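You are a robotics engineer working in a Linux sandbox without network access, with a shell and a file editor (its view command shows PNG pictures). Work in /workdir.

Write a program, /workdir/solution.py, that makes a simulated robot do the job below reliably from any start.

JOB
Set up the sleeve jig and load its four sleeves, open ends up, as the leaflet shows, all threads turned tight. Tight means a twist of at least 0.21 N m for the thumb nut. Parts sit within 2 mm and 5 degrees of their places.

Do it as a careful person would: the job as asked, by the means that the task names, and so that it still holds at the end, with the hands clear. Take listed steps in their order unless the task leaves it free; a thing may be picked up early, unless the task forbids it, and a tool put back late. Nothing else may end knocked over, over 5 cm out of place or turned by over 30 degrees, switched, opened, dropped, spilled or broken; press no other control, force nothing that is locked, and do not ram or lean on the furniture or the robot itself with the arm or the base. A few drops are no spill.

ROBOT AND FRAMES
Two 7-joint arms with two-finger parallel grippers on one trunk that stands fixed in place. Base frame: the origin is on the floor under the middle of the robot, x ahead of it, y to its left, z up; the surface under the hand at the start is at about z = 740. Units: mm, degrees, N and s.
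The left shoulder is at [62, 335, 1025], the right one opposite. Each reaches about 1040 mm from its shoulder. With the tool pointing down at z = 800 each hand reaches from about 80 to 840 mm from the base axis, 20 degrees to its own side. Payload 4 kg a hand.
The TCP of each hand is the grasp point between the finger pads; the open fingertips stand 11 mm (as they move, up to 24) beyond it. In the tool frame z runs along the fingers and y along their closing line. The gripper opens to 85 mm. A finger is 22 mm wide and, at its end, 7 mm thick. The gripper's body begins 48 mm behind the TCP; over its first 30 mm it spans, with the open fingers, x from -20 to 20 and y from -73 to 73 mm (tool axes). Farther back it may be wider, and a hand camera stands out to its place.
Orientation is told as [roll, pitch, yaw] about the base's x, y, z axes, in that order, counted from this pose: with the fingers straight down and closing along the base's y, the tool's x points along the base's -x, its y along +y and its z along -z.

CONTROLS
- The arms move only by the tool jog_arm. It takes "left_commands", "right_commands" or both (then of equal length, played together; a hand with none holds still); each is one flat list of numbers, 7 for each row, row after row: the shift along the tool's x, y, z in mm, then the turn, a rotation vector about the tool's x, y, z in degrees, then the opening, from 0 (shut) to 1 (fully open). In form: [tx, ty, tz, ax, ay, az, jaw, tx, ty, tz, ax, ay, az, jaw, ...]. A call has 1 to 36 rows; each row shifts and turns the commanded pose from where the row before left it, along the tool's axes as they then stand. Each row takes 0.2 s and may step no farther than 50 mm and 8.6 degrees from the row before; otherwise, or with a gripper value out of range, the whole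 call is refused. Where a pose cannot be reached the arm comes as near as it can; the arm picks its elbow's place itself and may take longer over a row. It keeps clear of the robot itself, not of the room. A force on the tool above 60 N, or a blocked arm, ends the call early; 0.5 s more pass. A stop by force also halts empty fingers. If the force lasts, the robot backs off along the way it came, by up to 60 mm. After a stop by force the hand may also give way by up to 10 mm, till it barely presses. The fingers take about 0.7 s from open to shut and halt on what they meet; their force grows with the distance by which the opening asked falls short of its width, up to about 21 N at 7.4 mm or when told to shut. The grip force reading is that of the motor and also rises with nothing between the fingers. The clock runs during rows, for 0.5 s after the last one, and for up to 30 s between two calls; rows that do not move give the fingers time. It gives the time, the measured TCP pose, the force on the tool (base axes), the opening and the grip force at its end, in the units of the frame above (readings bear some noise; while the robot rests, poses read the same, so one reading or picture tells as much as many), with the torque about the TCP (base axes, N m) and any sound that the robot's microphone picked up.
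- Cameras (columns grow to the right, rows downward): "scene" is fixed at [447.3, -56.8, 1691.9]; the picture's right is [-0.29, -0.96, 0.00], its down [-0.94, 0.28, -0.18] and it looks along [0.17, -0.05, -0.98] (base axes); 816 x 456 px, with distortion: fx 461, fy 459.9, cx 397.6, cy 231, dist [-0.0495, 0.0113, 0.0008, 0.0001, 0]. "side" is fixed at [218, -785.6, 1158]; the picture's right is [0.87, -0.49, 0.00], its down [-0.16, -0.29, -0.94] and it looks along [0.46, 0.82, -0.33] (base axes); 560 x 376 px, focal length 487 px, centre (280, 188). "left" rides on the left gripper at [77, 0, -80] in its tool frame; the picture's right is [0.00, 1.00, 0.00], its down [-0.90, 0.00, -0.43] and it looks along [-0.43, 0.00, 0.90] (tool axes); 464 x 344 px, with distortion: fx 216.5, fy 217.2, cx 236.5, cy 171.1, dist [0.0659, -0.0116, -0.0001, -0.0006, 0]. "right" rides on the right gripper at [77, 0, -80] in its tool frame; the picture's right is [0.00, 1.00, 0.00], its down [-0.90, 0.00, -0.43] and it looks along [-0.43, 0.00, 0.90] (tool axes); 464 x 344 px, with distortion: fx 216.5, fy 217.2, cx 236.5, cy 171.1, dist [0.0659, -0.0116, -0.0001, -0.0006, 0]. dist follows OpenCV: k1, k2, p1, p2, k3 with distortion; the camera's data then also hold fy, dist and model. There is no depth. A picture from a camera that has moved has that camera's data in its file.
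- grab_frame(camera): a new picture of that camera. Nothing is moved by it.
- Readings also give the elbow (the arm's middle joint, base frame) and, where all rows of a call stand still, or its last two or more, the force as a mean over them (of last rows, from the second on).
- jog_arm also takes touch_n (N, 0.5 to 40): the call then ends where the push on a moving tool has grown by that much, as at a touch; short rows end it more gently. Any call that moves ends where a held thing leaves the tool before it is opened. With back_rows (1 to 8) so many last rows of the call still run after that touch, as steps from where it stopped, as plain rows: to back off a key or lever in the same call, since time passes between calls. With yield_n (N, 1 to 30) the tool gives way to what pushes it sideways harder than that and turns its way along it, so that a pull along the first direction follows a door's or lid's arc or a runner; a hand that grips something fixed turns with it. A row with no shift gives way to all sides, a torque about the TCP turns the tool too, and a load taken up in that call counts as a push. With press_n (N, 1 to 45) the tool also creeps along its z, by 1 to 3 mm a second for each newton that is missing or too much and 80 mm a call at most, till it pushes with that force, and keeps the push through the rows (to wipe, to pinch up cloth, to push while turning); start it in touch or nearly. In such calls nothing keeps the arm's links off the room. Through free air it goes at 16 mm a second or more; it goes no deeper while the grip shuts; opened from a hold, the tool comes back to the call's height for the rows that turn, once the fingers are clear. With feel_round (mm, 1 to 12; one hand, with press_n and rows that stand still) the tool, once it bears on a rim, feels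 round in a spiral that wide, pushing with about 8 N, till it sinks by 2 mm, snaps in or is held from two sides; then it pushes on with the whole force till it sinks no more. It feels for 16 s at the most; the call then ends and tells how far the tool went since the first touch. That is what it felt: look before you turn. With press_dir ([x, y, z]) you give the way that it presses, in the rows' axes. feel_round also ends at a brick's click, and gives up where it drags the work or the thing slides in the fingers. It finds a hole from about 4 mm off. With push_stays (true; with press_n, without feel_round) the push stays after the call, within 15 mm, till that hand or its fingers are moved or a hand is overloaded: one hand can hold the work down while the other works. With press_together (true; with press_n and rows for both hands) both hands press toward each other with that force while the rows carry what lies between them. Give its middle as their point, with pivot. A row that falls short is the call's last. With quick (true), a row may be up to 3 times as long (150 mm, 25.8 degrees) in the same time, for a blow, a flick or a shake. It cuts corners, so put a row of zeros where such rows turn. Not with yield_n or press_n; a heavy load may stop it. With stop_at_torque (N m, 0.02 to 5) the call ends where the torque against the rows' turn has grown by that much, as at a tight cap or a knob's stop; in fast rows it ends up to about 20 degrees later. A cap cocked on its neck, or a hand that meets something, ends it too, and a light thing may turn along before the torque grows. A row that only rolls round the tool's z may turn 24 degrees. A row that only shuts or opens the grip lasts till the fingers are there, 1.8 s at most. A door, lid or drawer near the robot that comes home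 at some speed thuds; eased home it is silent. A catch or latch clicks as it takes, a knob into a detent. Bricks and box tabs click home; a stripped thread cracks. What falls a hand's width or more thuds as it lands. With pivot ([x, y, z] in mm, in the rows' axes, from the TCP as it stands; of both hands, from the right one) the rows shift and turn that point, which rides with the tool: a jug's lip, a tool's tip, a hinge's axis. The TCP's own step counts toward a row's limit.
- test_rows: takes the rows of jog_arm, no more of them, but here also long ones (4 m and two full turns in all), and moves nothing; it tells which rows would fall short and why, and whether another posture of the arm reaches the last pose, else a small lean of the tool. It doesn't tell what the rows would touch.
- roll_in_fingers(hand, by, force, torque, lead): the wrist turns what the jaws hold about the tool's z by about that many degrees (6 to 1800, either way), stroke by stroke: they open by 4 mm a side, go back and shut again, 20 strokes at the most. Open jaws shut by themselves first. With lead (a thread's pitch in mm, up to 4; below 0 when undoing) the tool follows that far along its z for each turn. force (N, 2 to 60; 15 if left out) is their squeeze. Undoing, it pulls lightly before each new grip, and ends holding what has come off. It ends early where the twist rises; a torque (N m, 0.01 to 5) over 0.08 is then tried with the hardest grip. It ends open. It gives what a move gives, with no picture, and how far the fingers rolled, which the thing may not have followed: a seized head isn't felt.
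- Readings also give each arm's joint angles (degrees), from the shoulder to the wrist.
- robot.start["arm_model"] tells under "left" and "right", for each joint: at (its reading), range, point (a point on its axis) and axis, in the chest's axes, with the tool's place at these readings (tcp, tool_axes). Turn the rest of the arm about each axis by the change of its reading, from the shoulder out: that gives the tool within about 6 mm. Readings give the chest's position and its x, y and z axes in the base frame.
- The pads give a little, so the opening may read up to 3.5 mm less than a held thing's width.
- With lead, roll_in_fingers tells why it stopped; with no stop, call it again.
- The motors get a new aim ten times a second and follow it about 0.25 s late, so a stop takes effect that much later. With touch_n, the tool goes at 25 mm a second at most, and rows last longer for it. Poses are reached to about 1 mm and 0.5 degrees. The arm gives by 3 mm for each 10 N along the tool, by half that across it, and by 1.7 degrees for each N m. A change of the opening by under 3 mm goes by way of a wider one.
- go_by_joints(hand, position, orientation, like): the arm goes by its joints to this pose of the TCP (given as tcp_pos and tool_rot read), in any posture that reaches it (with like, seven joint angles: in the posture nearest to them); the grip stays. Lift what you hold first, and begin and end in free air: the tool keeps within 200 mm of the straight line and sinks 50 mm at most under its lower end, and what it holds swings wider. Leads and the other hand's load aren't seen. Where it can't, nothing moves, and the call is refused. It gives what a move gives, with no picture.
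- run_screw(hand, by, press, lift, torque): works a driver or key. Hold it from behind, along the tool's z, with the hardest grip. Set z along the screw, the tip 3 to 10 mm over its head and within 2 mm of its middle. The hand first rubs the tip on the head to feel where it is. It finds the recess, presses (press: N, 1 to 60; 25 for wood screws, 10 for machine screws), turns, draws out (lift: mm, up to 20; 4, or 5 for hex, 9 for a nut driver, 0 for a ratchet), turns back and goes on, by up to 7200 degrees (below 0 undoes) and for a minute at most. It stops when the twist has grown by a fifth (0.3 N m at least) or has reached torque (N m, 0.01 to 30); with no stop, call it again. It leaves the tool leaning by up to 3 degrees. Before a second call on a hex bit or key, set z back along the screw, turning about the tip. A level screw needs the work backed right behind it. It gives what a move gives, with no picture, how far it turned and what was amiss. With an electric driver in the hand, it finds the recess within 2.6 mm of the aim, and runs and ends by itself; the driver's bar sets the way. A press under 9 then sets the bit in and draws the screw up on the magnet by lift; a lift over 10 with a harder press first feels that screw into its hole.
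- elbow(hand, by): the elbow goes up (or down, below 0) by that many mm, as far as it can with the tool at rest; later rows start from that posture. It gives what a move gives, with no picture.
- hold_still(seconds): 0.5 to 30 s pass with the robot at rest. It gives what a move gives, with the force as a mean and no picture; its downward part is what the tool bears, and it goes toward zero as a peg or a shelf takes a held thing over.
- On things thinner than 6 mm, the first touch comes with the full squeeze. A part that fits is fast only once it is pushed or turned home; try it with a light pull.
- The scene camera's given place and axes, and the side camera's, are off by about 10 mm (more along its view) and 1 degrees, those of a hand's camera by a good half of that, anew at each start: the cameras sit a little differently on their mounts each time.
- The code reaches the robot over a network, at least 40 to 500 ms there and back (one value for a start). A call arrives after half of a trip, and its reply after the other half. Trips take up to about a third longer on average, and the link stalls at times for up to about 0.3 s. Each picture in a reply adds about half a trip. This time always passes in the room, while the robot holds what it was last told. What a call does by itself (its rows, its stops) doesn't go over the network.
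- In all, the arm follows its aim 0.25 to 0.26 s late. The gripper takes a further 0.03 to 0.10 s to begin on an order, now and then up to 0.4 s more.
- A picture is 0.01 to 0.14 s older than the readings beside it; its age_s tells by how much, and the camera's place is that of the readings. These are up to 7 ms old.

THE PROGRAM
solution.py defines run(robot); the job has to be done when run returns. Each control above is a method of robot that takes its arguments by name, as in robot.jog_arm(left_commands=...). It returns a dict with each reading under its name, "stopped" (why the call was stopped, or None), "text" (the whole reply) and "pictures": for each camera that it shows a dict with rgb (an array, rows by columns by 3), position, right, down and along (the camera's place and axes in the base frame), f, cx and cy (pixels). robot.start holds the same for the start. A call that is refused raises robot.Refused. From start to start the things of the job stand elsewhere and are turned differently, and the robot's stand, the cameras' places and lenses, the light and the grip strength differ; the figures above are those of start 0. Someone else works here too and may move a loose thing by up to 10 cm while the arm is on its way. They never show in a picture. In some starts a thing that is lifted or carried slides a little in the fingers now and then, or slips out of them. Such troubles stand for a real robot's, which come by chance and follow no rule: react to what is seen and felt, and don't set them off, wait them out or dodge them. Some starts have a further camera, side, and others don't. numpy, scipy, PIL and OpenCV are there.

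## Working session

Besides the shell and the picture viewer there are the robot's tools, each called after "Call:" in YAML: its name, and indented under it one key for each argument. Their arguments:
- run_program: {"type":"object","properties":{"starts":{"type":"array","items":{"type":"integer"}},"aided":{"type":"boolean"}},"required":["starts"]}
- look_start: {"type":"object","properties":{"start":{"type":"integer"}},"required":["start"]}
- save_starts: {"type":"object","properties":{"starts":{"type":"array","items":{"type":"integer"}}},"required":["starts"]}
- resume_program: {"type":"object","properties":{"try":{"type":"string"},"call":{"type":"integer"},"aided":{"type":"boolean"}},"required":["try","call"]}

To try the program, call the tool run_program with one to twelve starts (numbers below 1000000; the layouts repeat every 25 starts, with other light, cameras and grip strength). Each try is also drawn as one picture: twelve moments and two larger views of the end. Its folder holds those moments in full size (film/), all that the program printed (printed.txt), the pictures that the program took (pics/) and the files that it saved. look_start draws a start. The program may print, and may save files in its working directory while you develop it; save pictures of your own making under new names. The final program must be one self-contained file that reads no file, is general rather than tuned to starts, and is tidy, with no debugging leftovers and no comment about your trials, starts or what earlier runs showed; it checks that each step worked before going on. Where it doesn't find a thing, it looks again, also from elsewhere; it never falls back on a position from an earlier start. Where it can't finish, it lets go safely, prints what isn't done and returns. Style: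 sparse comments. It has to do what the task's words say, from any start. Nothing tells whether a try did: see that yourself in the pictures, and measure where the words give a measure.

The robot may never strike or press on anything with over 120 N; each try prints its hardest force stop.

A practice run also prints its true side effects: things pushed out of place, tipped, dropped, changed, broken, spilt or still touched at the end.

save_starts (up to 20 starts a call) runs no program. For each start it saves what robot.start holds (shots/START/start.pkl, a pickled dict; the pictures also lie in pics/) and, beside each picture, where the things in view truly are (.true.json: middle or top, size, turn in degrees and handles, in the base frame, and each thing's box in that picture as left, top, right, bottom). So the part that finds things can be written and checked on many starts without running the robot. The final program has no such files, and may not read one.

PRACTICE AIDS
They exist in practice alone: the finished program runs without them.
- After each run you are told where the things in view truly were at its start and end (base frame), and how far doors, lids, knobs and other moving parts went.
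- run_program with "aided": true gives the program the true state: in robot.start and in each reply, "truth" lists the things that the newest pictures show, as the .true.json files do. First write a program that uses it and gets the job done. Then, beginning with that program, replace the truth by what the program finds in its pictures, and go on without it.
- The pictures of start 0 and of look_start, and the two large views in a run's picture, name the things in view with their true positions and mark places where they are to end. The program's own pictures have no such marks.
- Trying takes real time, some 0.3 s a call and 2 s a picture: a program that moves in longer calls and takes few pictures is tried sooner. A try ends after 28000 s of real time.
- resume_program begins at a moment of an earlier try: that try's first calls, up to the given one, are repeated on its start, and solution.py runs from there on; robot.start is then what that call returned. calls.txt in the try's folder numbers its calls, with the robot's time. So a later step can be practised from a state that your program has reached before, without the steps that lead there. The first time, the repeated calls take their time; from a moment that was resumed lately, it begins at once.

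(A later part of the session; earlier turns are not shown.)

```bash
cd /workdir/dev; cat p4b_find.py p4c_round.py wrap.py inject.py rec.py
```

```text
def filled(views, kind, pose):
    """The part of the thing's body that shows its colour, in the view where that is largest."""
    return max(view.share(kind.colour, pose(0.8 * kind.surface)) for view in views)


def hidden(point, eye, solids):
    sight = np.linspace(point, eye, 60)
    return any(solid.distance(sight).min() < 0 for solid in solids)


def sightings(view, kind, solids):
    """Where patches of this part's colour, and of no more than its size, meet which solid; the largest first."""
    for area, pixel, thickness in blobs(view, kind.colour):
        line = view.camera.pos + np.arange(40, 700, 2)[:, None] * view.ray(pixel)
        distances = np.array([solid.distance(line + -min(kind.radius, 9) * Z) for solid in solids])
        hit = (distances.min(0) < 0).argmax()
        offset = view.camera.local(line[hit])
        size = area / view.focal.prod() * offset[2] ** 3 / norm(offset)
        if hit and 0.15 < size / (kind.width * max(kind.height, 20)) < 2.6 and thickness * (size / area) ** 0.5 < 2 * kind.width:
            yield line[hit], solids[distances[:, hit].argmin()]


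def fit_near(views, kind, pose, reach):
    """Fits a part that has at most slid or rolled along the level that it is on."""
    yaws = steps(12, 3) if abs(pose.axis[2]) < 0.95 else [0]
    poses = [pose.nudged(np.r_[0, 0, 0, 0, 0, yaw]) for yaw in yaws]
    _, pose = search(views, kind.outline, poses, grid(steps(reach, 1), steps(reach, 1), [0]))
    return refine(views, kind.outline, pose, [3, 3, 0.3, 0.3, 0.3, 3 * (len(yaws) > 1)], spans=(1.6, 1.4, 1.2))


def fit_standing(view, kind, place, bench):
    """The score and pose of a part that stands on the bench where the view shows this place."""
    pose, support = fit_near([view], kind, Pose(view.on_level(view.project(place), bench + kind.height / 2)), 6)
    return support * filled([view], kind, pose), pose


def fit_bridge(views, guess, bench, max_pitch, max_yaw):
    """Searches by turns for the bridge's attitude, its place along its length and its roll. Returns a score and the pose."""
    def best(poses, *shifts):
        return search(views, BRIDGE.outline, poses, grid(*shifts) @ guess.rot.T)[1]

    def tilts(pose, pitches, yaws):
        return [pose.nudged(np.r_[0, 0, 0, pitch, 0, yaw], guess.rot) for pitch in pitches for yaw in yaws]
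    fits = [(0.0, guess)]
    for first_roll in (0, 45, -45):
        pose = best(tilts(guess.turned(first_roll * Y), steps(max_pitch, 3), steps(max_yaw, 1.2)), steps(10, 2), [0], steps(18, 3))
        for reach in (120, 9):
            pose = search(views, BRIDGE.outline, [pose], steps(reach, 1.5)[:, None] * pose.rot[:, 1])[1]
            pose = best([pose.turned(roll * Y) for roll in steps(48, 12)], steps(6, 1.5), [0], steps(8, 2))
            pose = best(tilts(pose, steps(3, 1.5), steps(0.7, 0.7)), steps(2, 1), steps(2, 2), steps(6, 2))
        pose, support = refine(views, BRIDGE.outline, pose, [4, 4, 4, 3, 8, 2], pose.rot)
        if lowest(BRIDGE, pose) > bench - 5:
            fits.append((support * (0.8 + 0.2 * abs(pose.axis[2])), pose))
    return max(fits, key=lambda fit: fit[0])


def spot_bridge(views, jig, leaflet, fallen):
    """Fits of the bridge as it lies on the mat, or, if it has fallen, on the jig."""
    def allowed(places):
        return (leaflet.distance(places) > 12) & (jig.local(places)[..., 1] > OTHER_STATION)
    body, around = [(0, 0, 9, 135)], [(-24, 0, 4, 135), (24, 0, 4, 135), (0, 156, 12, 5), (0, -156, 12, 5)]
    bench, yaws = jig.pos[2] + BENCH, np.arange(-90, 90, 2)
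    chart = Chart(views, jig.pos, bench + 20)
    score, guess = chart.best_match([(chart.pale, body), (chart.bench, around)], yaws, allowed)
    if score > 0.25:
        yield fit_bridge(views, guess, bench, 6, 2.4)
    for level in (60, 30) if fallen else ():
        chart = Chart(views, jig.pos, bench + level, 330)
        _, guess = chart.best_match([(chart.pale, body), (1 - chart.pale, around)], yaws, allowed)
        yield fit_bridge(views, guess, bench, 21, 6)


def spot_leaflet(chart, jig):
    """The middle of the leaflet's lower edge."""
    def allowed(places):
        local = jig.local(places)
        return (local[..., 0] > 70) & (np.abs(local[..., 1]) < 200)
    pattern = [(chart.pale, [(14, 0, 12, 200)]), (chart.bench, [(-7, 0, 4, 200)])]
    for side in (1, -1):
        pattern += [(chart.pale, [(7, 185 * side, 5, 20)]), (1 - chart.pale, [(-7, 190 * side, 4, 20), (2, 222 * side, 6, 6)])]
    score, pose = chart.best_match(pattern, np.arange(-15, 16, 1.0), allowed)
    _dbg('leaflet score', score)
    return pose if score > 0.1 else None


def fit_holder(views, jig):
    _, pose = search(views, holder_outline, [jig @ Pose(HOLDER)], grid(steps(24, 1.5), steps(24, 1.5), [0]))
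    return refine(views, holder_outline, pose, [3, 3, 0.5, 0, 0, 2])


def fit_held(views, load):
    """The held part's pose in the tool frame, allowing for a downward slide or a twist between the pads."""
    kind, pads, down = load.kind, Pose([0, 0, 14]), unit(-Z @ views[0].tool.rot * [1, 0, 1])
    views = [view.on_tool() for view in views]
    # The camera cannot tell the part's distance, so the fit keeps to shifts across the line of sight.
    sideways = unit(cross(Y, load.pose.pos - views[0].camera.pos))
    axes = np.c_[sideways, Y, cross(sideways, Y)]
    spread = [2, 0.4, 0, 0.4, 1.5, 0.4] if kind is BRIDGE else [0.5, 0.4, 0, 0.5, 1.0, 0.5]

    def telling(eye):
        """The edges that such a slide moves."""
        model = kind.outline(eye)
        return model[(np.abs(model[:, 3:] @ load.pose.rot[1]) > 0.4) | (kind is BRIDGE)]
    poses = [pads.turned(tilt * Y) @ pads.inverse() @ load.pose for tilt in sorted(steps(30, 1.5), key=abs)]
    _, found = search(views, telling, poses, np.arange(-3, 20)[:, None] * down)
    kept, slid = (refine(views, kind.outline, pose, spread, axes, spans=(2, 1.5, 1.2))[0] for pose in (load.pose, found))
    scores = [search(views, telling, [pose], steps(1.2, 0.4)[:, None] * sideways)[0] for pose in (kept, slid)]
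    shift = norm(views[0].project(slid(kind.surface)) - views[0].project(kept(kind.surface))).max()
    _dbg('kept', scores[0], 'slid', scores[1], slid.pos - load.pose.pos, turn_of(slid.rot @ kept.rot.T), shift)
    twist = norm(turn_of(slid.rot @ kept.rot.T))
    return slid if scores[1] > 1.3 * scores[0] + 0.05 + 0.007 * twist and shift > 3 else kept


class Patch:
    """The patch of a part's colour that a view shows near a place."""

    def __init__(self, view, kind, place):
        self.view, self.kind = view, kind
        reach = int((kind.height / 2 + 45) * view.focal[0] / max(view.camera.local(place)[2], 50))
        self.corner = np.clip(np.round(view.project(place)).astype(int) - reach, 0, view.size - 1)
        window = np.s_[self.corner[1]:self.corner[1] + 2 * reach, self.corner[0]:self.corner[0] + 2 * reach]
        self.free = view.free[window]
        coloured = view.colours[kind.colour][window] & self.free
        _, labels, stats, middles = cv2.connectedComponentsWithStats(coloured.astype(np.uint8))
        weight = stats[:, 4] / (1 + (3.5 * norm(middles + self.corner - view.project(place)) / reach) ** 2)
        weight[0] = 0
        self.mask = (labels == weight.argmax()) & (labels > 0)
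        self.ray = view.ray(middles[weight.argmax()] + self.corner) if self.mask.sum() > 30 else None

    def overlap(self, pose):
        body = np.zeros(self.mask.shape, np.uint8)
        pixels = self.view.project(pose(0.97 * self.kind.surface)) - self.corner
        cv2.fillConvexPoly(body, cv2.convexHull(np.round(8 * pixels).astype(np.int32)), 1, shift=3)
        body = (body > 0) & self.free
        return (body & self.mask).sum() / max((body | self.mask).sum(), 1)


def overlap(patches, pose):
    return np.mean([patch.overlap(pose) for patch in patches])


def fits_askew(views, patches, kind, centre):
    """Poses at any tilt in which the part covers its patches, each with its support by edges."""
    axes = [turn(yaw * Z) @ turn(tilt * Y) @ Z for tilt, step in ((30, 45), (60, 30), (90, 15)) for yaw in range(0, 360, step)]
    starts = []
    for pose in sorted((Pose(centre, frame_along(axis)) for axis in axes), key=lambda pose: -overlap(patches, pose)):
        if all(abs(pose.axis @ other.axis) < 0.85 for other in starts):
            starts.append(pose)
    for start in starts[:5] + [Pose(centre)]:
        twist = minimize(lambda t: -overlap(patches, start.nudged(np.r_[t, 0], start.rot)), np.zeros(5), method="Nelder-Mead",
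                         options={"initial_simplex": np.vstack([np.zeros(5), np.diag([4, 4, 4, 12, 12])]), "maxfev": 120}).x
        rough = start.nudged(np.r_[twist, 0], start.rot)
        for pose in (rough, rough.turned(180 * X)):
            _, pose = search(views, kind.outline, [pose], grid(*[steps(3, 1)] * 3))
            yield refine(views, kind.outline, pose, [2, 2, 2, 6, 6, 0], pose.rot, spans=(2, 1.5, 1.2))


def fits_at_rest(views, kind, places):
    """The best poses standing, lying and standing on its head at one of these places, each with its support by edges."""
    lying = [(90, yaw) for yaw in (range(0, 180, 5) if kind in SLEEVES.values() else range(0, 360, 12))]
    middle = np.median(places, 0)
    for attitudes in ([(0, 0)], lying, [(180, 0)]):
        _, pose = search(views, kind.outline, [resting(kind, middle, *attitude) for attitude in attitudes], places - middle)
        yield refine(views, kind.outline, pose, [2, 2, 0.05, 0, 0, 4], spans=(2, 1.5, 1.2))


def fit_round(views, kind, place, solids, confusing):
    """A score and a round part's pose, however it rests, from close views. Its ends may be swapped."""
    patches = [Patch(view.without(confusing), kind, place) for view in views]
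    patches = [patch for patch in patches if patch.ray is not None]
    if len(patches) < 2:
        return 0.0, Pose(place)
    across = [np.eye(3) - np.outer(patch.ray, patch.ray) for patch in patches]
    centre = np.linalg.solve(sum(across) + 0.01 * np.eye(3),
                             sum(a @ patch.view.camera.pos for a, patch in zip(across, patches)) + 0.01 * place)
    fits = [(support * overlap(patches, pose), pose) for pose, support in fits_askew(views, patches, kind, centre)]
    centre = max(fits, key=lambda fit: fit[0])[1].pos
    fits = [(score, pose) for score, pose in fits if lowest(kind, pose) > solids[0].top - 1]
    places = put_down(centre + grid(steps(8, 1), steps(8, 1), [0]), solids)
    fits += [(1.3 * support * overlap(patches, pose), pose) for pose, support in fits_at_rest(views, kind, places)]
    return max(fits, key=lambda fit: fit[0])


def fit_by_edges(views, kind, place, solids):
    """Like fit_round, for a part that does not stand out by its colour."""
    places = put_down(place + grid(steps(54, 1.8), steps(54, 1.8), [0]), solids)
    return max(((0.43 * support, pose) for pose, support in fits_at_rest(views, kind, places)), key=lambda fit: fit[0])


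def openness(views, kind, pose):
    """About 1 if the end at +z looks open and -1 if it looks shut; 0 if no view faces it.

    A bore is dark. The shut end of a lying sleeve is dark too, but it mirrors the green mat."""
    top, total, weights = kind.height / 2, 0.0, 1e-6
    middle = pose(np.vstack([ring(share * kind.bore, top, 8)[:, :3] for share in (0.2, 0.5)]))
    for view in views:
        eye = pose.local(view.camera.pos) - top * Z
        if unit(eye)[2] < 0.4 or not view.sees(middle).all():
            continue
        if kind in NESTS.values():
            face = pose(ring((kind.bore + kind.radius) / 2, top, 24)[:, :3])
            verdict = np.log(view.colour_at(face).max() / view.colour_at(middle).max()) / 0.3 - 1
        elif pose.axis[2] > 0.7:
            wall = pose(kind.radius * heading(bearing(eye)) + (top - np.arange(5, 14, 2)[:, None]) * Z)
            verdict = np.log(view.colour_at(wall)[0] / view.colour_at(middle)[0]) / 0.4
        else:
            beside = [view.colour_at(middle + shift * cross(pose.axis, Z)) for shift in steps(2, 1)]
            redness = max(np.log(red / green) for red, green, _ in beside)
            verdict = (redness - 0.5) / 0.3 if kind.colour == "copper" else (redness + 0.22) / 0.12
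        weight = (100 * unit(eye)[2] / norm(eye)) ** 4
        total, weights = total + weight * verdict, weights + weight
    return total / weights


def open_end_lead(views, kind, pose):
    """How much more the end at +z looks open than the other one."""
    ends = [openness(views, kind, end) for end in (pose, pose.turned(180 * X))]
    _dbg('ends', ends)
    return ends[0] - ends[1]


# ---- development wrapper ----
import pickle as _pk, time as _tm, traceback as _tb
np.set_printoptions(precision=1, suppress=True, linewidth=200)
class _Rec:
    def __init__(s, robot):
        s._r = robot; s.start = robot.start; s.Refused = robot.Refused; s.log = [('start', {}, s._strip(robot.start))]; s.n = 0
        s.f = open('calls.log', 'w'); s.truth = None
    def _strip(s, rep):
        return {k: ({c: {a: b for a, b in p.items() if a != 'rgb'} for c, p in v.items()} if k == 'pictures' else v) for k, v in rep.items()}
    def __getattr__(s, name):
        def call(**k):
            rep = getattr(s._r, name)(**k); s.n += 1
            s.log.append((name, k, s._strip(rep)))
            h = k.get('hand') or k.get('camera') or ('left' if 'left_commands' in k else 'right')
            ex = {a: (b[:110] if isinstance(b, str) else b) for a, b in rep.items() if not a.startswith(('left_', 'right_', 'chest', 'stopped in', 'stops so')) and a not in ('text', 'pictures', 'truth', 'clock', 'taken') and b is not None and 'joints allow' not in a}
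            o = {a: b for a, b in k.items() if 'commands' not in a and a not in ('hand', 'camera')}
            if h + '_tcp_pos' in rep:
                g = lambda a: str(rep[h + '_' + a]).replace(',', '')
                print(s.n, rep['clock'], h[0], name[:4], o or '', g('tcp_pos'), g('tool_rot'), 'F', g('wrist_force'), 'Tz', rep[h + '_ft_torque'][2], 'o', g('opening'), 'j7', rep[h + '_joint angles'][6], ex or '', file=s.f, flush=True)
            else:
                print(s.n, h[0], name, ex or '', file=s.f, flush=True)
            if 'truth' in rep: s.truth = rep['truth']
            return rep
        return call
_real_run = run
def run(robot):
    global _REC
    _REC = r = _Rec(robot); t = _tm.time()
    try: _real_run(r)
    finally:
        _pk.dump(r.log, open('log.pkl', 'wb')); print('real time', round(_tm.time() - t), 'cpu', round(_tm.process_time()))
_print = print
def print(*a, **k):
    _print(*a, **k)
    if 'file' not in k:
        with open('dbg.txt', 'a') as f: _print(*a, file=f)
def _dbg(*a):
    with open('dbg.txt', 'a') as f: _print(f'[{_REC.n} {_REC.clock():.0f}]', *[round(float(x), 2) if isinstance(x, float) else x for x in a], file=f)
def _truth(kind, pose):
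    t = _REC.truth
    if not t: return ''
    t = [q for q in (t['things'] if isinstance(t, dict) else t) if q['name'] == kind.name]
    if not t: return 'truth: none'
    q = min(t, key=lambda q: norm(q['centre'] - pose.pos))
    return f"truth-est {np.array(q['centre']) - pose.pos} tilt {q['tilt']} yaw {q['yaw']}"
_Rec.clock = lambda s: next(r['clock'] for _, _, r in s.log[::-1] if 'clock' in r)


# ---- development: deliberate drops ----
import random as _rnd
_P = dict(nest=0.35, bridge=0.4, nut=0.5, sleeve=0.6); _MAX = dict(nest=2, bridge=1, nut=2, sleeve=3); _NOSCREW = True
_count = dict.fromkeys(_P, 0); _play = Hand.play; _R = None
def _dropping_play(self, poses, **options):
    global _R
    _R = _R or _rnd.Random(int(sum(self.robot.start['left_tcp_pos']) * 10) + _SEED)
    key = self.load and self.load.kind.name.split()[-1]
    if key and not options and norm(flat(poses[-1].pos - self.aim.pos)) > 60 and _count[key] < _MAX[key] and _R.random() < _P[key]:
        _count[key] += 1
        far = [i for i, p in enumerate(poses) if norm(flat(p.pos - self.aim.pos)) > 20 and norm(flat(p.pos - poses[-1].pos)) > 10]
        r = _R.choice(far); batch = (poses[:r + 5] + [poses[-1]] * 5)[:r + 5][:36]
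        rows = self.rows(batch); c = rows[self.name + '_commands']
        for i in range(r, min(r + 3, len(batch))): c[7 * i + 6] = (self.opening + 10) / 85
        self.call('jog_arm', **rows); self.lose_aim(); self.play([self.aim]) if False else None
        _dbg('*** DROPPED', self.load.kind.name, 'near', batch[r].pos)
        self.lost, self.load = self.load, None
        raise Setback('dropped on purpose')
    return _play(self, poses, **options)
Hand.play = _dropping_play
_SEED = 0
if _NOSCREW:
    Job.tighten = lambda self, hand, slot: None
    _seated = Job.judge
    Job.judge = lambda self, hand, slot, views: (True, 1) if slot.kind is NUT else _seated(self, hand, slot, views)

def _work_on(self, step):
    for slot in step:
        for _ in range(8):
            try:
                if not slot.done:
                    _dbg('-----', slot)
                    self.fill(slot)
            except Setback as setback:
                print(f"{slot}: {setback}")
                self.recover(slot)
                if 'was found' in str(setback): break
Job.work_on = _work_on
import sys,re; sys.path.insert(0,'/workdir/dev')
from off import *
g=code('p1_core.py','p2_vision.py','p3_hand.py','p4_world.py','p4b_find.py','p4c_round.py'); globals().update({k:v for k,v in g.items() if k[0]!='_'})
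g['_dbg']=lambda *a:None
K={k.name:k for k in (*NESTS.values(),*SLEEVES.values(),NUT,BRIDGE)}
import os
def logfile(run): return f'/workdir/runs/{run}/'+('dbg.txt' if os.path.exists(f'/workdir/runs/{run}/dbg.txt') else 'printed.txt')
def mounts(run):
    M={}
    if int(run[:3])<=14:
        N={**pickle.load(open('/tmp/newcal0.pkl','rb')),**pickle.load(open('/tmp/newcal1.pkl','rb'))}
        if (run,'left') in N: return {h:N[run,h][0] for h in ('left','right')}
    for l in open(logfile(run)):
        m=re.search(r'calibrated (\w+) \[(.*?)\]',l)
        if m: M[m[1]]=np.array(m[2].split(),float)
    return M
def view(run,n,F={}):
    if run not in F: F[run]=frames(run,g)
    fr,log=F[run]; f=[f for f in fr if f[0]==n][0]
    return View(f[2],mounts(run)[f[1]],f[3],f[4]),log[n][2]
def crop(v,im,p,sc,r=60):
    u=v.project(p).astype(int); u=np.clip(u,r,v.size-r)
    return im[(u[1]-r)*sc:(u[1]+r)*sc,(u[0]-r)*sc:(u[0]+r)*sc]

def tr(rep,name,near):
    t=rep.get('truth')
    if not t: return None
    t=t['things'] if isinstance(t,dict) else t
    t=[q for q in t if q['name']==name]
    return min(t,key=lambda q:norm(q['centre']-np.array(near))) if t else None
def scene(run,name):
    L=open(logfile(run)).read()
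    m=re.search(r'calibrated right \[.*?\] \[(.*?)\] (\S+)',L); jig=Pose(np.array(m[1].split(),float),turn(float(m[2])*Z))
    h=np.array(re.search(r'holder \[(.*?)\]',L)[1].split(),float); holder=jig@Pose(h)
    S=fixtures(jig,holder)
    if 'sleeve' in name or 'nut' in name: S.append(Thing(BRIDGE,jig@Pose([0,0,29])))
    return jig,holder,S
def last_views(run,n,count=3):
    fr,_=frames(run,g) if run not in view.__defaults__[0] else view.__defaults__[0][run]
    ns=[f[0] for f in fr if f[0]<=n][-count:]
    return [view(run,k)[0] for k in ns],view(run,ns[-1])[1]
```

```bash
cd /workdir/dev; sed -n 1,330p p5_job.py
```

```text
class Workplace:
    """What is known of the bench, and how the hands move and look about on it."""

    def __init__(self, robot):
        self.hands = self.right, self.left = Hand(robot, "right"), Hand(robot, "left")
        self.jig = self.holder = self.leaflet = self.chart = None
        self.fixed, self.loose = [], []
        self.upset = False
        self.steps = [[Slot(NESTS[colour], y, POCKET_FLOOR, 0, 0, 38) for y, colour, _ in STATIONS],
                      [Slot(BRIDGE, 0, POST_SHOULDER, STUD_TOP, 0, 28)],
                      [Slot(NUT, y, BRIDGE_TOP, STUD_TOP, BRIDGE_TOP, 4) for y in POSTS],
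                      [Slot(SLEEVES[metal], y, NEST_FLOOR, BRIDGE_TOP, BRIDGE_TOP, 50) for y, _, metal in STATIONS]]
        self.slots = sum(self.steps, [])

    @property
    def bench(self):
        return self.jig.pos[2] + BENCH

    def things(self):
        return self.loose + [slot.thing for slot in self.slots if slot.thing]

    def solids(self, but=None):
        return self.fixed + [thing for thing in self.things() if thing is not but]

    def missing(self, kind):
        return sum(slot.kind is kind for slot in self.slots) > sum(thing.kind is kind for thing in self.things())

    def route(self, hand, goal):
        """The lowest way to the goal that keeps the hand and its load clear of everything."""
        start, solids = hand.aim, self.solids()
        if not solids:
            return [goal]
        cloud = hand_cloud(round(max(hand.jaw, hand.opening)))
        if hand.load:
            cloud = np.vstack([cloud, hand.load.pose(hand.load.kind.surface)])

        def room(pose):
            return gaps(pose(cloud), solids, 20.0).min()
        ends = [(pose.pos, room(pose)) for pose in (start, goal)]

        def shortfall(pose):
            return min([11.0 if hand.load else 16.0] + [gap - 1.5 + 0.1 * norm(pose.pos - end) for end, gap in ends]) - room(pose)
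        best = (np.inf, None)
        for back, rise, swerve in itertools.product((0, 90), (0, 15, 35, 55, 90, 140), (0, -85, 85) if hand.load else (0,)):
            first, last = (pose + (max(start.pos[2], goal.pos[2]) + rise - pose.pos[2]) * Z + -back * X for pose in (start, goal))
            via = [start, *map(hand.within_reach, (first, last + swerve * X, last)), goal]
            goals = [pose for before, pose in zip(via, via[1:-1]) if min(norm(pose.pos - p.pos) for p in (before, goal)) > 3]
            for goals in [[goal]] * (best[1] is None) + [goals + [goal]]:
                worst = -np.inf
                for pose in hand.course(goals, 16):
                    worst = max(worst, shortfall(pose)) if worst < best[0] else worst
                best = min(best, (worst, goals), key=lambda option: option[0])
                if best[0] <= 0:
                    return goals
        if best[0] > 9:
            raise Setback("there is no clear way for the hand")
        return best[1]

    def park(self, hand):
        rest = Pose([330, 430 * hand.side, 1000], tool_rot(90 * hand.side))
        if not hand.parked and not hand.cramped:
            with reported():
                hand.move(*self.route(hand, rest))
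        if hand.cramped:
            straight_wrist = tool_rot(yaw_and_lean(hand.aim.rot)[0], 35 * cross(hand.outward(rest.pos), Z))
            with reported():
                hand.move(*self.route(hand, hand.within_reach(Pose(rest.pos, straight_wrist))))
            if hand.pose.pos[2] > rest.pos[2] - 60:
                with reported():
                    hand.untangle(rest)
        hand.parked = norm(hand.pose.pos - rest.pos) < 60
        if not hand.parked:
            raise Setback(f"the {hand.name} hand could not be drawn back")

    def travel(self, hand, goal):
        self.park(self.left if hand is self.right else self.right)
        if hand.cramped and not hand.load:
            self.park(hand)
        hand.parked = False
        hand.move(*self.route(hand, goal))

    def look_from(self, hand, pose):
        self.travel(hand, hand.within_reach(pose))
        return hand.look()

    def look_down(self, hand, place, yaw=90):
        hand.jaw = 85.0
        return self.look_from(hand, Pose(place, tool_rot(hand.side * yaw)))

    def stances(self, hand, point, directions):
        """(direction, tool pose) for those directions from which the camera gets a clear, close look at the point."""
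        solids = [solid for solid in self.solids() if solid.distance(point) > 0]
        for direction in directions:
            for distance in (135, 170, 210, 260):
                tool = hand.peering(point, direction, distance)
                if hand.reaches(tool) and gaps(tool(hand_cloud(85)), self.solids(), 20.0).min() > 14:
                    if not hidden(point + 12 * direction, tool(hand.eye), solids):
                        yield direction, tool
                    break

    def look_round(self, point, count):
        """Close views of the point from sides that are well apart, with the hand that took them."""
        directions = [turn(yaw * Z) @ turn(slope * Y) @ Z for slope in (48, 26) for yaw in range(0, 360, 30)]
        options = {hand: list(self.stances(hand, point, directions)) for hand in self.hands}
        hand = max(self.hands, key=lambda hand: len(options[hand]) - 5 * hand.parked)
        chosen = options[hand][:1]
        while len(chosen) < min(count, len(options[hand])):
            chosen.append(max(options[hand], key=lambda option: min(angle(option[0], other) for other, _ in chosen)))
        hand.jaw = 85.0
        tools = sorted((tool for _, tool in chosen), key=hand.winding, reverse=hand.winding(hand.aim) > 160)
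        return hand, [self.look_from(hand, tool) for tool in tools]

    def find_jig(self):
        for place in ((560, -60, 1020), (560, -280, 1020), (520, 120, 1020), (420, -100, 1060), (640, -200, 1040)):
            view = self.look_down(self.right, place)
            self.jig = spot_jig(view, SURFACE - BENCH)
            if self.jig:
                self.lay_out(self.jig @ Pose(HOLDER), self.jig @ Pose([170, 0, BENCH]))
                return view
        raise Setback("the jig was not found")

    def lay_out(self, holder, leaflet_edge):
        self.holder, self.leaflet = holder, leaflet_solid(leaflet_edge)
        self.fixed = fixtures(self.jig, holder) + [self.leaflet, leaflet_solid(self.jig @ Pose([170, -570, BENCH]))]

    def calibrate(self, hand, views, stances):
        for extra, needed in ((stances, 0.62), (((150, 20), (60, 22), (240, 15)), 0.45)):
            for winding, lean in extra:
                rot = hand.facing(self.jig.pos, winding, lean)
                views.append(self.look_from(hand, Pose(self.jig.pos - 125 * rot[:, 2], rot)))
            hand.mount, hand.jig, agreement = calibrate(views, self.jig, hand is self.left)
            _dbg('calibrated', hand.name, hand.mount, hand.jig.pos, bearing(hand.jig.rot[:, 0]), agreement)
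            for view in views:
                view.remount(hand.mount)
            if agreement > needed:
                return
        raise Setback(f"the {hand.name} camera could not be calibrated on the jig")

    def get_bearings(self):
        right = [self.find_jig(), self.look_down(self.right, self.jig([-20, 170, 215]))]
        self.calibrate(self.right, right, ((200, 10), (110, 24), (20, 0), (20, 24)))
        self.jig = self.right.jig
        holder_view = self.look_down(self.right, self.jig(HOLDER) + 140 * Z)
        left = [self.look_down(self.left, self.jig([-20, 220, 215]))]
        self.calibrate(self.left, left, ((200, 20), (110, 28), (25, 20)))
        views = right + left + [holder_view]
        self.chart = Chart(views, self.jig.pos, self.bench + 3)
        holder, support = fit_holder([holder_view], self.jig)
        edge = spot_leaflet(self.chart, self.jig)
        _dbg('holder', self.jig.local(holder.pos), support, 'leaflet', edge and self.jig.local(edge.pos))
        self.lay_out(holder, edge or self.jig @ Pose([170, 0, BENCH]))
        self.read_holder(holder_view)
        self.take_stock(views)

    def read_holder(self, view):
        for hole in HOLDER_HOLES:
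            pose = self.holder @ Pose(hole + (HOLE_FLOOR + 32.5) * Z)
            kind = SLEEVES["copper" if filled([view], SLEEVES["copper"], pose) > 0.25 else "aluminium"]
            support = fit_near([view], kind, pose, 1)[1]
            _dbg('hole', kind.name, support, filled([view], SLEEVES["copper"], pose))
            if support > (0.38 if self.upset and kind.colour == "aluminium" else 0.25) and self.is_new(pose.pos, kind):
                self.loose.append(Thing(kind, pose))

    def is_new(self, place, kind):
        return self.missing(kind) and all(thing.distance(place) > 6 for thing in self.things() if thing.kind is kind)

    def look_alikes(self, kind):
        """The hulls of known things that have about this part's colour."""
        alike = {"brass": ("brass", "copper"), "copper": ("copper", "brass", "red"), "aluminium": ("aluminium", "grey")}
        known = [thing for thing in self.things() if thing.kind.colour in alike.get(kind.colour, (kind.colour,))]
        return [solid.corners(2.5) for solid in known + (self.fixed[2:] if kind.colour == "aluminium" else [])]

    def suspects(self, view, kind):
        """Places at which the view shows an unaccounted patch of this part's colour."""
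        for place, ground in sightings(view.without(self.look_alikes(kind)), kind, self.fixed):
            mat = max(view.share("bench", place + ring(radius, 0, 24)[:, :3]) for radius in (25, 45, 70))
            if ground not in (self.leaflet, self.fixed[2], self.fixed[-1]) and (mat > 0.3 or self.fixed[1].distance(place) < 110):
                yield place

    def notice(self, views):
        """Forgets loose things whose places show bare bench, and adds missing ones that stand on it."""
        for view, thing in itertools.product(views, self.loose):
            if thing.kind.width > 10 and view.share("bench", thing.pose(0.6 * thing.kind.surface)) > 0.75 and thing in self.loose:
                _dbg('gone', thing.kind.name, thing.pose.pos)
                self.loose.remove(thing)
        kinds = [kind for kind in (*NESTS.values(), NUT) if self.missing(kind) and not self.upset]
        found = [(*fit_standing(view, kind, place, self.bench), kind, view.camera.pos) for view in views for kind in kinds
                 for place in self.suspects(view, kind)]
        for score, pose, kind, eye in sorted(found, key=lambda fit: -fit[0]):
            if score > 0.33 and self.is_new(pose.pos, kind) and not hidden(pose(kind.height / 2 * Z), eye, self.solids()):
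                _dbg('noticed', kind.name, pose.pos, score)
                self.loose.append(Thing(kind, pose))

    def take_stock(self, views):
        self.notice(views)
        if self.missing(BRIDGE) and len(views) > 1:
            for score, pose in spot_bridge(views, self.jig, self.leaflet, self.upset and len(views) < 6):
                _dbg('bridge', pose.pos, turn_of(pose.rot), score, _truth(BRIDGE, pose))
                if score > 0.4:
                    self.loose.append(Thing(BRIDGE, pose))
                    break

    def inspect(self, kind, place):
        """Finds out from all round how a part rests near this place, and which is its open end."""
        def clear(view, point):
            others = [thing for thing in self.things() if thing.kind.width == kind.width]
            return view.past(self.solids(), point).without(thing.corners(1.5) for thing in others)
        hand, views = self.look_round(place, 3)
        cleared = [clear(view, place) for view in views]
        score, pose = fit_round(cleared, kind, place, self.solids(), self.look_alikes(kind))
        if score < 0.18 and kind.colour == "aluminium" and len(views) > 1:
            score, pose = fit_by_edges(cleared, kind, place, self.solids())
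        _dbg('inspected', kind.name, place, pose.pos, pose.axis, score, _truth(kind, pose))
        if score < 0.18:
            return
        if kind is not NUT:
            views = [clear(view, pose.pos) for view in views]
            for end in (pose, pose.turned(180 * X)):
                if end.axis[2] > -0.4 and abs(open_end_lead(views, kind, pose)) < 1.6:
                    face = end(kind.height / 2 * Z)
                    toward = [unit(turn(yaw * Z) @ end.axis + rise * Z) for rise in (0.55, 0.9) for yaw in (0, 25, -25)]
                    tools = [tool for _, tool in self.stances(hand, face, toward)]
                    for tool in sorted(tools, key=lambda tool: round(norm(tool(hand.eye) - face)))[:1]:
                        views.append(clear(self.look_from(hand, tool), face))
            if open_end_lead(views, kind, pose) < 0:
                pose = pose.turned(180 * X)
        _dbg('rests', pose.pos, pose.axis, _truth(kind, pose))
        for slot in self.slots:
            if kind is slot.kind is NUT and not slot.thing and norm((self.jig.local(pose.pos) - slot.seat.pos) * [1, 1, 0.4]) < 5:
                slot.thing = Thing(kind, pose)
                return
        self.loose.append(Thing(kind, pose))

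    def search_for(self, kind, hint):
        """Looks over the bench, beginning at the hint, until no part of this kind is missing."""
        lookouts = [(self.right, -20, 120, 90), (self.right, -20, -110, 90), (self.right, -120, -380, 60), (self.right, 30, -60, 180),
                    (self.right, -150, -60, 20), (self.right, 60, 60, 10), (self.right, 40, -280, 0), (self.left, -20, 200, 90),
                    (self.left, 30, 200, 170), (self.left, -150, 200, 20), (self.left, -20, 0, 90), (self.left, 60, 300, 10)]
        if hint is not None:
            x, y, _ = self.jig.local(hint)
            hand = min(self.hands, key=lambda hand: hand.parked)
            lookouts[:0] = [(hand, min(x, 60), y, 90), (hand, min(x, 60), y, 200)]
        if kind in SLEEVES.values():
            self.read_holder(self.look_down(self.right, self.holder.pos + 140 * Z))
        views, tried = [], []
        for hand, x, y, yaw in lookouts:
            if not self.missing(kind):
                return
            views.append(self.look_down(hand, self.jig([x, y, 190]), yaw))
            self.take_stock(views)
            places = list(self.suspects(views[-1], kind))[:2] if kind is not BRIDGE else []
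            if kind.colour == "aluminium" and len(views) in (2, 7):
                places += [self.holder.pos + 25 * Z] if len(views) == 2 else list(self.jig(grid([0], [-100, 0, 100], [20])))
            for place in places:
                if self.missing(kind) and all(norm(place - other) > 25 for other in tried):
                    tried.append(place)
                    self.inspect(kind, place)

    def examine(self, thing, view):
        """Corrects a loose thing's pose from a close view."""
        kind = thing.kind
        needed = 0.15 if kind in SLEEVES.values() else 0.3
        clear = view.past(self.solids(thing), thing.pose.pos)
        ground = put_down([thing.pose.pos], self.solids(thing))[0, 2]
        if kind is BRIDGE:
            poses = [thing.pose.nudged(np.r_[0, 0, 0, 0, 0, yaw]) for yaw in steps(6, 1.5)]
            across = unit(cross(thing.pose.rot[:, 1], Z))
            _, pose = search([view], kind.outline, poses, grid(steps(15, 1.5), steps(108, 3)) @ [across, thing.pose.rot[:, 1]])
            pose, support = refine([view], kind.outline, pose, [3, 3, 0.7, 1, 1, 2], pose.rot)
        elif abs(thing.pose.axis[2]) > 0.99 and ground > lowest(kind, thing.pose) + 8:
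            pose, support = refine([view], kind.outline, thing.pose, [0.5, 0.5, 0.2, 0.7, 0.7, 0], floor=ground)
            needed = 0.15
        else:
            pose, support = fit_near([clear], kind, thing.pose, 9)
        _dbg('examined', kind.name, pose.pos, pose.axis, support, filled([clear], kind, pose), _truth(kind, pose))
        if support < needed or filled([clear], kind, pose) < 0.2:
            self.loose.remove(thing)
            raise Setback(f"the {kind.name} is not as it was seen")
        thing.pose = pose
        self.notice([view])


class Job(Workplace):
    APPROACH = 65.0
    THREAD_LEAD = 1.25
    ROUNDS, ATTEMPTS = 3, 4

    def __init__(self, robot):
        super().__init__(robot)
        self.hint, self.failed_grips, self.awkward = None, [], []

    def suits(self, slot, load, tool, leeway=1.0):
        """Whether a part that is held like this can be seated by this tool pose."""
        askew = (slot.kind is NUT and abs(load.pose.pos[0]) > 2.2) or (slot.kind is BRIDGE and abs(load.pose.axis[1]) > 0.12)
        return not askew and lean_of(tool) < leeway * slot.max_lean and lowest_fingertip(tool, 0) > self.jig.pos[2] + slot.rim - 1

    def ways_in(self, hand, slot, load):
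        """The tool poses in which the hand can seat its load."""
        return [tool for tool in seatings(hand.jig @ slot.seat, load) if self.suits(slot, load, tool)
                and hand.reaches(tool + slot.depth * Z) and hand.reaches(tool + (slot.depth + 34) * Z)]

    def detour(self, hand, slot, load):
        """The cost of the setting down and gripping anew that this hold would call for."""
        if self.ways_in(hand, slot, load):
            return 0
        return 150 if slot.kind is BRIDGE else 150 + 2.4 * best_rest(load, -6.0) + 0.3 * best_rest(load, 0.0)

    def cheapest_grip(self, slot, options, limit=np.inf):
        """Of the (cost, thing, tool pose, width) options, the best within the limit: (hand, thing, tool pose, width, opening)."""
        best, detours = (limit, None), {}
        for (cost, thing, tool, span), hand in itertools.product(sorted(options, key=lambda option: option[0]), self.hands):
            if cost > best[0]:
                break
            if not hand.reaches(tool):
                continue
            load = held(thing, tool, span)
            key = (hand.name, *np.round(load.pose.axis, 2), *np.round(load.pose.pos))
            if key not in detours:
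                detours[key] = self.detour(hand, slot, load)
            cost += detours[key] + 12 * hand.parked + 0.04 * abs(hand.winding(tool) - hand.winding(hand.aim))
            cost += 0.01 * norm(tool.pos - hand.aim.pos) + sum(
                80 * (norm(tool.pos - other.pos) < 15 and norm(turn_of(tool.rot @ other.rot.T)) < 25) for other in self.failed_grips)
            for spare, extra in ((18, 0), (11, 12), (6, 30)):
                if cost + extra < best[0]:
                    opening = round(span + spare)
                    sweep = np.vstack([tool(hand_cloud(opening) - back * Z) for back in (0, 22, 44, self.APPROACH)])
                    total = cost + extra + crowding(sweep, self.solids(thing))
                    best = min(best, (total, (hand, thing, tool, span, opening)), key=lambda option: option[0])
```

```bash
cd /workdir/dev; sed -n 330,640p p5_job.py
```

```text
                    best = min(best, (total, (hand, thing, tool, span, opening)), key=lambda option: option[0])
        _dbg('cost', best[0]) if limit == np.inf else None
        return best[1]

    def plan_grip(self, slot):
        options = []
        for thing in self.loose:
            if thing.kind is slot.kind:
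                in_the_way = thing.kind in NESTS.values() and self.fixed[1].distance(flat(thing.pose.pos) + self.bench * Z) < 0.1
                urgency = 600 * in_the_way + 0.3 * self.jig.local(thing.pose.pos)[1]
                options += [(cost - urgency, thing, tool, span) for tool, span, cost in grasps(thing)]
        grip = self.cheapest_grip(slot, options)
        if grip is None:
            thing = next(thing for thing in self.loose if thing.kind is slot.kind)
            if any(norm(thing.pose.pos - place) < 8 for place in self.awkward):
                self.dislodge(thing)
            self.loose.remove(thing)
            self.awkward.append(thing.pose.pos)
            self.hint, self.upset = thing.pose.pos, True
            raise Setback(f"the {slot.kind.name} could not be gripped where it was")
        _dbg('grip plan', grip[0].name, grip[2].pos, *yaw_and_lean(grip[2].rot), grip[3:], 'slant', angle(held(*grip[1:4]).pose.axis, -Z))
        return grip

    def pick(self, slot):
        for _ in range(3):
            hand, thing, tool, span, opening = self.plan_grip(slot)
            hand.jaw, before, self.hint = opening, thing.pose, thing.pose.pos
            self.failed_grips.append(tool)
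            self.examine(thing, self.look_from(hand, tool + -self.APPROACH * tool.axis))
            self.failed_grips.pop()
            tool = thing.pose @ before.inverse() @ tool
            if norm(thing.pose.pos - before.pos) < 6 and crowding(tool(hand_cloud(opening)), self.solids(thing)) < np.inf:
                break
        else:
            raise Setback(f"the {slot.kind.name} keeps changing its place")
        self.failed_grips.append(tool)
        hand.move(tool + -32 * tool.axis)
        self.loose.remove(thing)
        if not hand.feel(tool, 5):
            hand.settle(tool, 0.9)
        elif norm(hand.pose.pos - tool.pos) > 3:
            raise Setback(f"the fingers met something beside the {slot.kind.name}")
        hand.shut()
        if not (6 < hand.opening < 35 if slot.kind is BRIDGE else -3.5 < hand.opening - span < 3):
            raise Setback(f"the fingers missed the {slot.kind.name}")
        self.failed_grips.pop()
        hand.load = held(thing, hand.pose, hand.opening)
        hand.move(hand.aim + 40 * Z, step=12)
        return hand

    def roomiest(self, hand, tools, but=None):
        cloud = hand_cloud(round(hand.opening + 9))
        costs = [crowding(tool(cloud), self.solids(but)) + 0.05 * abs(hand.winding(tool) - hand.winding(hand.aim))
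                 + 0.5 * lean_of(tool) + 0.1 * max(0, norm(hand.to_wrist(tool)) - 650) for tool in tools]
        return tools[np.argmin(costs)] if min(costs, default=np.inf) < np.inf else None

    def let_go(self, hand):
        hand.open(min(hand.opening + 9, 85))
        hand.move(hand.aim + 55 * unit(Z - hand.aim.axis), step=20)

    def clearings(self, kind):
        """Places on bare bench, the best for setting this part down first."""
        places = self.jig(grid(np.arange(-220, 61, 28), np.arange(-280, 400, 28), [BENCH]))
        area = (grid(steps(30, 10), steps(160, 20), [0]) if kind is BRIDGE
                else np.vstack([ring(radius, 0, 12)[:, :3] for radius in (12, 32, 52)]))
        room = [min(gaps(place + area + 5 * Z, self.solids()[1:], 45.0)) if self.chart.is_bare(place + area) else -np.inf
                for place in places]
        costs = 0.12 * norm(places - [500, 0, self.bench]) - room
        return [places[i] for i in np.argsort(costs) if room[i] > -20]

    def set_aside(self, hand, slot):
        """Puts the held part on the bench, as nearly upright as this hold allows."""
        load, kind = hand.load, hand.load.kind
        hand.measure_load(15)
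        tilt = best_rest(load, -6.0)

        def erectable(pose):
            thing = Thing(kind, pose)
            return self.cheapest_grip(slot, [(cost, thing, tool, span) for tool, span, cost in grasps(thing, (36, 42, 48))], 330)
        for place in self.clearings(kind)[:40]:
            spots = [resting(kind, place, tilt, yaw) for yaw in range(0, 360, 180 if kind is BRIDGE else 20 if tilt == 90 else 360)]
            tools = [(tool, self.bench + 1 - headroom(tool, hand.opening))
                     for spot in spots if tilt != 90 or erectable(spot) for tool in seatings(spot, load)]
            tool = self.roomiest(hand, [tool + max(lift, 0) * Z for tool, lift in tools if lift < 7.5 and hand.reaches(tool)])
            if tool:
                _dbg('set aside', tilt, place, *yaw_and_lean(tool.rot))
                self.travel(hand, tool + 22 * Z)
                hand.feel(tool + -4 * Z, 2.5, 3)
                pose = tool @ load.pose
                self.let_go(hand)
                self.loose.append(Thing(kind, resting(kind, place, 0) if kind is BRIDGE else pose + (self.bench - lowest(kind, pose)) * Z))
                return
        raise Setback(f"there is no room to set the {kind.name} down")

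    def dislodge(self, thing):
        """Sets the shut fingertips on a part that cannot be gripped and draws it into the open."""
        body, cloud = thing.pose(thing.kind.surface), hand_cloud(0)
        walls = [solid for solid in self.solids(thing) if solid.corners()[:, 2].max() > body[:, 2].min() + 4]
        top, best = flat(thing.pose.pos) + body[:, 2].max() * Z, (np.inf, None)
        for way in map(heading, range(0, 360, 20)):
            rooms = [gaps(body + step * way, walls, 25.0).min() for step in (0, 6, 15, 28, 45)]
            if min(rooms) < min(rooms[0], 0) - 1:
                continue
            for hand, yaw, lean, offset in itertools.product(self.hands, range(0, 360, 45), (0, 25), (-3, 3, 9)):
                rot = tool_rot(bearing(way) + yaw, lean * cross(Z, way))
                tool = gripping(top + offset * way, rot[:, 1], rot[:, 2], 0, top[2])
                cost = lean + 2 * abs(offset + 3) + 12 * hand.parked - 2 * sum(rooms)
                if cost < best[0] and hand.reaches(tool) and hand.reaches(tool + 45 * way):
                    cost += crowding(np.vstack([tool(cloud) + step for step in (20 * Z, 0, 20 * way, 45 * way)]), self.solids(thing))
                    best = min(best, (cost, (hand, tool, way)), key=lambda option: option[0])
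        if best[1]:
            hand, tool, way = best[1]
            _dbg('dislodge', hand.name, tool.pos, *yaw_and_lean(tool.rot), way, best[0])
            hand.shut()
            self.travel(hand, tool + 25 * Z)
            hand.feel(tool + -3 * Z, 2, 3)
            hand.move(hand.aim + -1.2 * Z)
            hand.feel(hand.aim + 45 * way, 14)
            hand.move(hand.aim + 40 * Z, step=20)

    def sight(self, hand, slot):
        """Measures the held part and its seat on the way down; returns the tool pose that joins them."""
        before = hand.load.pose
        view = hand.measure_load(-20)
        covers = [thing.corners(1) for thing in [Thing(slot.kind, hand.pose @ hand.load.pose)] + self.things()
                  if thing.pose.pos[2] > self.jig.pos[2] + 10]
        jig, agreement = refine([view.without(covers)], jig_outline, hand.jig, [0.7, 0.7, 0.1, 0, 0, 0.1])
        seat = (jig if agreement > 0.4 else hand.jig) @ slot.seat
        _dbg('held', slot.kind.name, hand.load.pose.pos - before.pos, turn_of(hand.load.pose.rot @ before.rot.T),
             _truth(slot.kind, hand.pose @ hand.load.pose), 'jig', jig.pos - hand.jig.pos, bearing(jig.rot[:, 0]), agreement)
        tool = nearest_seating(seat, hand.load, hand.aim)
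        blocked = crowding(tool(hand_cloud(round(hand.opening))) + 2 * Z, self.solids()) == np.inf
        if blocked or not self.suits(slot, hand.load, tool, 1.12):
            raise Setback(f"the {slot.kind.name} has slid too far in the fingers")
        return tool

    def push_down(self, hand, slot, tool):
        """Lowers the part until it bears; True if it has then gone most of the way in."""
        gap, slack = np.inf, slot.depth + 1 if slot.kind is NUT else 2.0
        for force in (5, 9, 12, 12):
            hand.feel(hand.aim + (tool.pos[2] - 5 - hand.aim.pos[2]) * Z, force, 3)
            before, gap = gap, hand.pose.pos[2] - tool.pos[2]
            _dbg('gap', gap, hand.force)
            if gap < slack or gap > before - 0.5:
                break
        return gap < max(slack, slot.depth / 3)

    def seat(self, hand, slot, tool):
        self.travel(hand, tool + (slot.depth + 34) * Z)
        for attempt in range(3):
            tool = self.sight(hand, slot)
            above = tool + (slot.depth + 3) * Z
            hand.move(above)
            hand.settle(above)
            if self.push_down(hand, slot, tool):
                return
            if slot.kind is BRIDGE or attempt:
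                hand.wiggle(1.0 + 0.4 * attempt) if slot.kind is BRIDGE else hand.feel_for_hole(4)
                if self.push_down(hand, slot, tool):
                    return
            hand.move(hand.aim + (above.pos[2] + 31 - hand.aim.pos[2]) * Z, step=8)
        raise Setback(f"the {slot} does not go in")

    def holds_square(self, hand):
        """Whether the fingers hold a nut on its stud so that they can follow it all the way down."""
        return 6 < lowest_fingertip(hand.pose, hand.opening) - hand.jig.pos[2] - BRIDGE_TOP < 12 and lean_of(hand.pose) < 2.5

    def take_hold_on_stud(self, slot):
        """Grips a thumb nut that already sits on its stud."""
        load = Thing(NUT, Pose([0, 0, tip_length(NUT.width) + 0.5], TOOL_DOWN))
        for hand in sorted(self.hands, key=lambda hand: hand.parked):
            tool = self.roomiest(hand, self.ways_in(hand, slot, load), slot.thing)
            if tool:
                hand.jaw = NUT.width + 16
                self.travel(hand, tool + 30 * Z)
                hand.feel(tool, 5)
                hand.settle(tool)
                return hand
        raise Setback(f"the {slot} is out of reach")

    def tighten(self, hand, slot):
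        for _ in range(6):
            rolled = hand.screw(self.THREAD_LEAD, 0.32)
            hand.shut()
            if abs(hand.opening - NUT.width) > 4:
                self.lose_track(slot)
                raise Setback("the thumb nut has left its stud")
            tight = hand.resists(0.26)
            _dbg('rolled', rolled, hand.pose.pos, tight, hand.torque * 100)
            if tight:
                return
        self.lose_track(slot)
        raise Setback("the thumb nut does not get tight")

    def judge(self, hand, slot, views):
        """Whether the views show the part in its seat, and how open its upper end looks."""
        kind, seat, rim = slot.kind, hand.jig @ slot.seat, hand.jig.pos[2] + slot.rim - 1
        top = seat((kind.height / 2 - 3) * Z)
        views = [view.past(self.solids(slot.thing), top) for view in views] if kind is not BRIDGE else views
        _, pose = search(views, kind.outline, [seat], grid([0], [0], np.arange(-9, 25)), rim)
        play = 1.2 if kind in SLEEVES.values() else 0.4
        pose, support = refine(views, kind.outline, pose, [play, play, 3, play, play, 0.1], floor=rim)
        shown = pose(0.8 * kind.surface)
        colour = max(view.share(kind.colour, shown[shown[:, 2] > rim + 2]) for view in views)
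        opening = openness(views, kind, pose) if kind not in (BRIDGE, NUT) else 1.0
        _dbg('seated?', slot, pose.pos - seat.pos, support, colour, 'open', opening, _truth(kind, pose))
        return support > 0.3 and colour > 0.3 and norm(pose.pos - seat.pos) < (5 if kind in SLEEVES.values() else 2.5), opening

    def lose_track(self, slot):
        slot.thing, self.hint, self.upset = None, self.jig(slot.seat.pos), True

    def confirm(self, hand, slot):
        """Books the slot as done if the part is seen in it, from here or else from round about."""
        seat = self.jig @ slot.seat
        slot.thing = Thing(slot.kind, seat)
        seated, opening = self.judge(hand, slot, [hand.look()])
        if not seated or opening < 0.4:
            hand, views = self.look_round(seat(slot.kind.height / 2 * Z), 3)
            seated, opening = self.judge(hand, slot, views) if views else (seated, opening)
        if not seated:
            self.lose_track(slot)
            raise Setback(f"the {slot.kind.name} is not seated")
        if opening < 0:
            slot.thing = None
            self.loose.append(Thing(slot.kind, seat.turned(180 * X)))
            raise Setback(f"the {slot.kind.name} is upside down")
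        slot.done = True

    def fill(self, slot):
        """One go at a slot: it is filled, or a part for it is put down better placed."""
        if not slot.thing and self.missing(slot.kind):
            self.search_for(slot.kind, self.hint)
        if slot.thing:
            hand = self.take_hold_on_stud(slot) if slot.kind is NUT else min(self.hands, key=lambda hand: hand.parked)
        else:
            if not any(thing.kind is slot.kind for thing in self.loose):
                raise Setback(f"no {slot.kind.name} was found")
            hand = self.pick(slot)
            tool = self.roomiest(hand, self.ways_in(hand, slot, hand.load))
            if tool is None:
                return self.set_aside(hand, slot)
            self.seat(hand, slot, tool)
            slot.thing = Thing(slot.kind, self.jig @ slot.seat)
            if slot.kind is NUT and not self.holds_square(hand):
                self.let_go(hand)
                hand = self.take_hold_on_stud(slot)
        if slot.kind is NUT:
            self.tighten(hand, slot)
        if hand.jaw == 0:
            self.let_go(hand)
        self.confirm(hand, slot)

    def recover(self, slot):
        """Leaves both hands empty and in free air."""
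        for hand in self.hands:
            if hand.load:
                with reported():
                    hand.move(hand.aim + 20 * Z, step=10)
                    self.set_aside(hand, slot)
            if hand.load:
                with reported():
                    hand.feel(hand.aim + (self.bench - hand.aim.pos[2]) * Z, 3)
                hand.lost, hand.load = hand.load or hand.lost, None
            if hand.lost:
                self.hint, self.upset, hand.lost = (self.hint + hand.pose.pos) / 2, True, None
                if slot.kind is not NUT and norm(flat(hand.pose.pos - self.jig(slot.seat.pos))) < 30:
                    slot.thing = Thing(slot.kind, self.jig @ slot.seat)
            if hand.pose.pos[2] < self.bench + 140:
                with reported():
                    hand.open(hand.jaw or min(hand.opening + 8, 85))
                    hand.move(hand.within_reach(hand.aim + 50 * unit(Z - hand.aim.axis)), step=20)

    def work_on(self, step):
        """Fills the slots of one step of the leaflet, coming back to those that did not work."""
        for _, slot, _ in itertools.product(range(self.ROUNDS), step, range(self.ATTEMPTS)):
            try:
                if not slot.done:
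                    _dbg('-----', slot)
                    self.fill(slot)
            except Setback as setback:
                print(f"{slot}: {setback}")
                self.recover(slot)
        if not all(slot.done for slot in step):
            raise Setback("This step could not be finished.")

    def finish(self):
        for hand in self.hands:
            with reported():
                self.park(hand)
        undone = [str(slot) for slot in self.slots if not slot.done]
        print("Not done: " + "; ".join(undone) if undone else "The jig is set up and loaded.")


def run(robot):
    job = Job(robot)
    with reported():
        job.get_bearings()
        for step in job.steps:
            job.work_on(step)
    job.finish()
```

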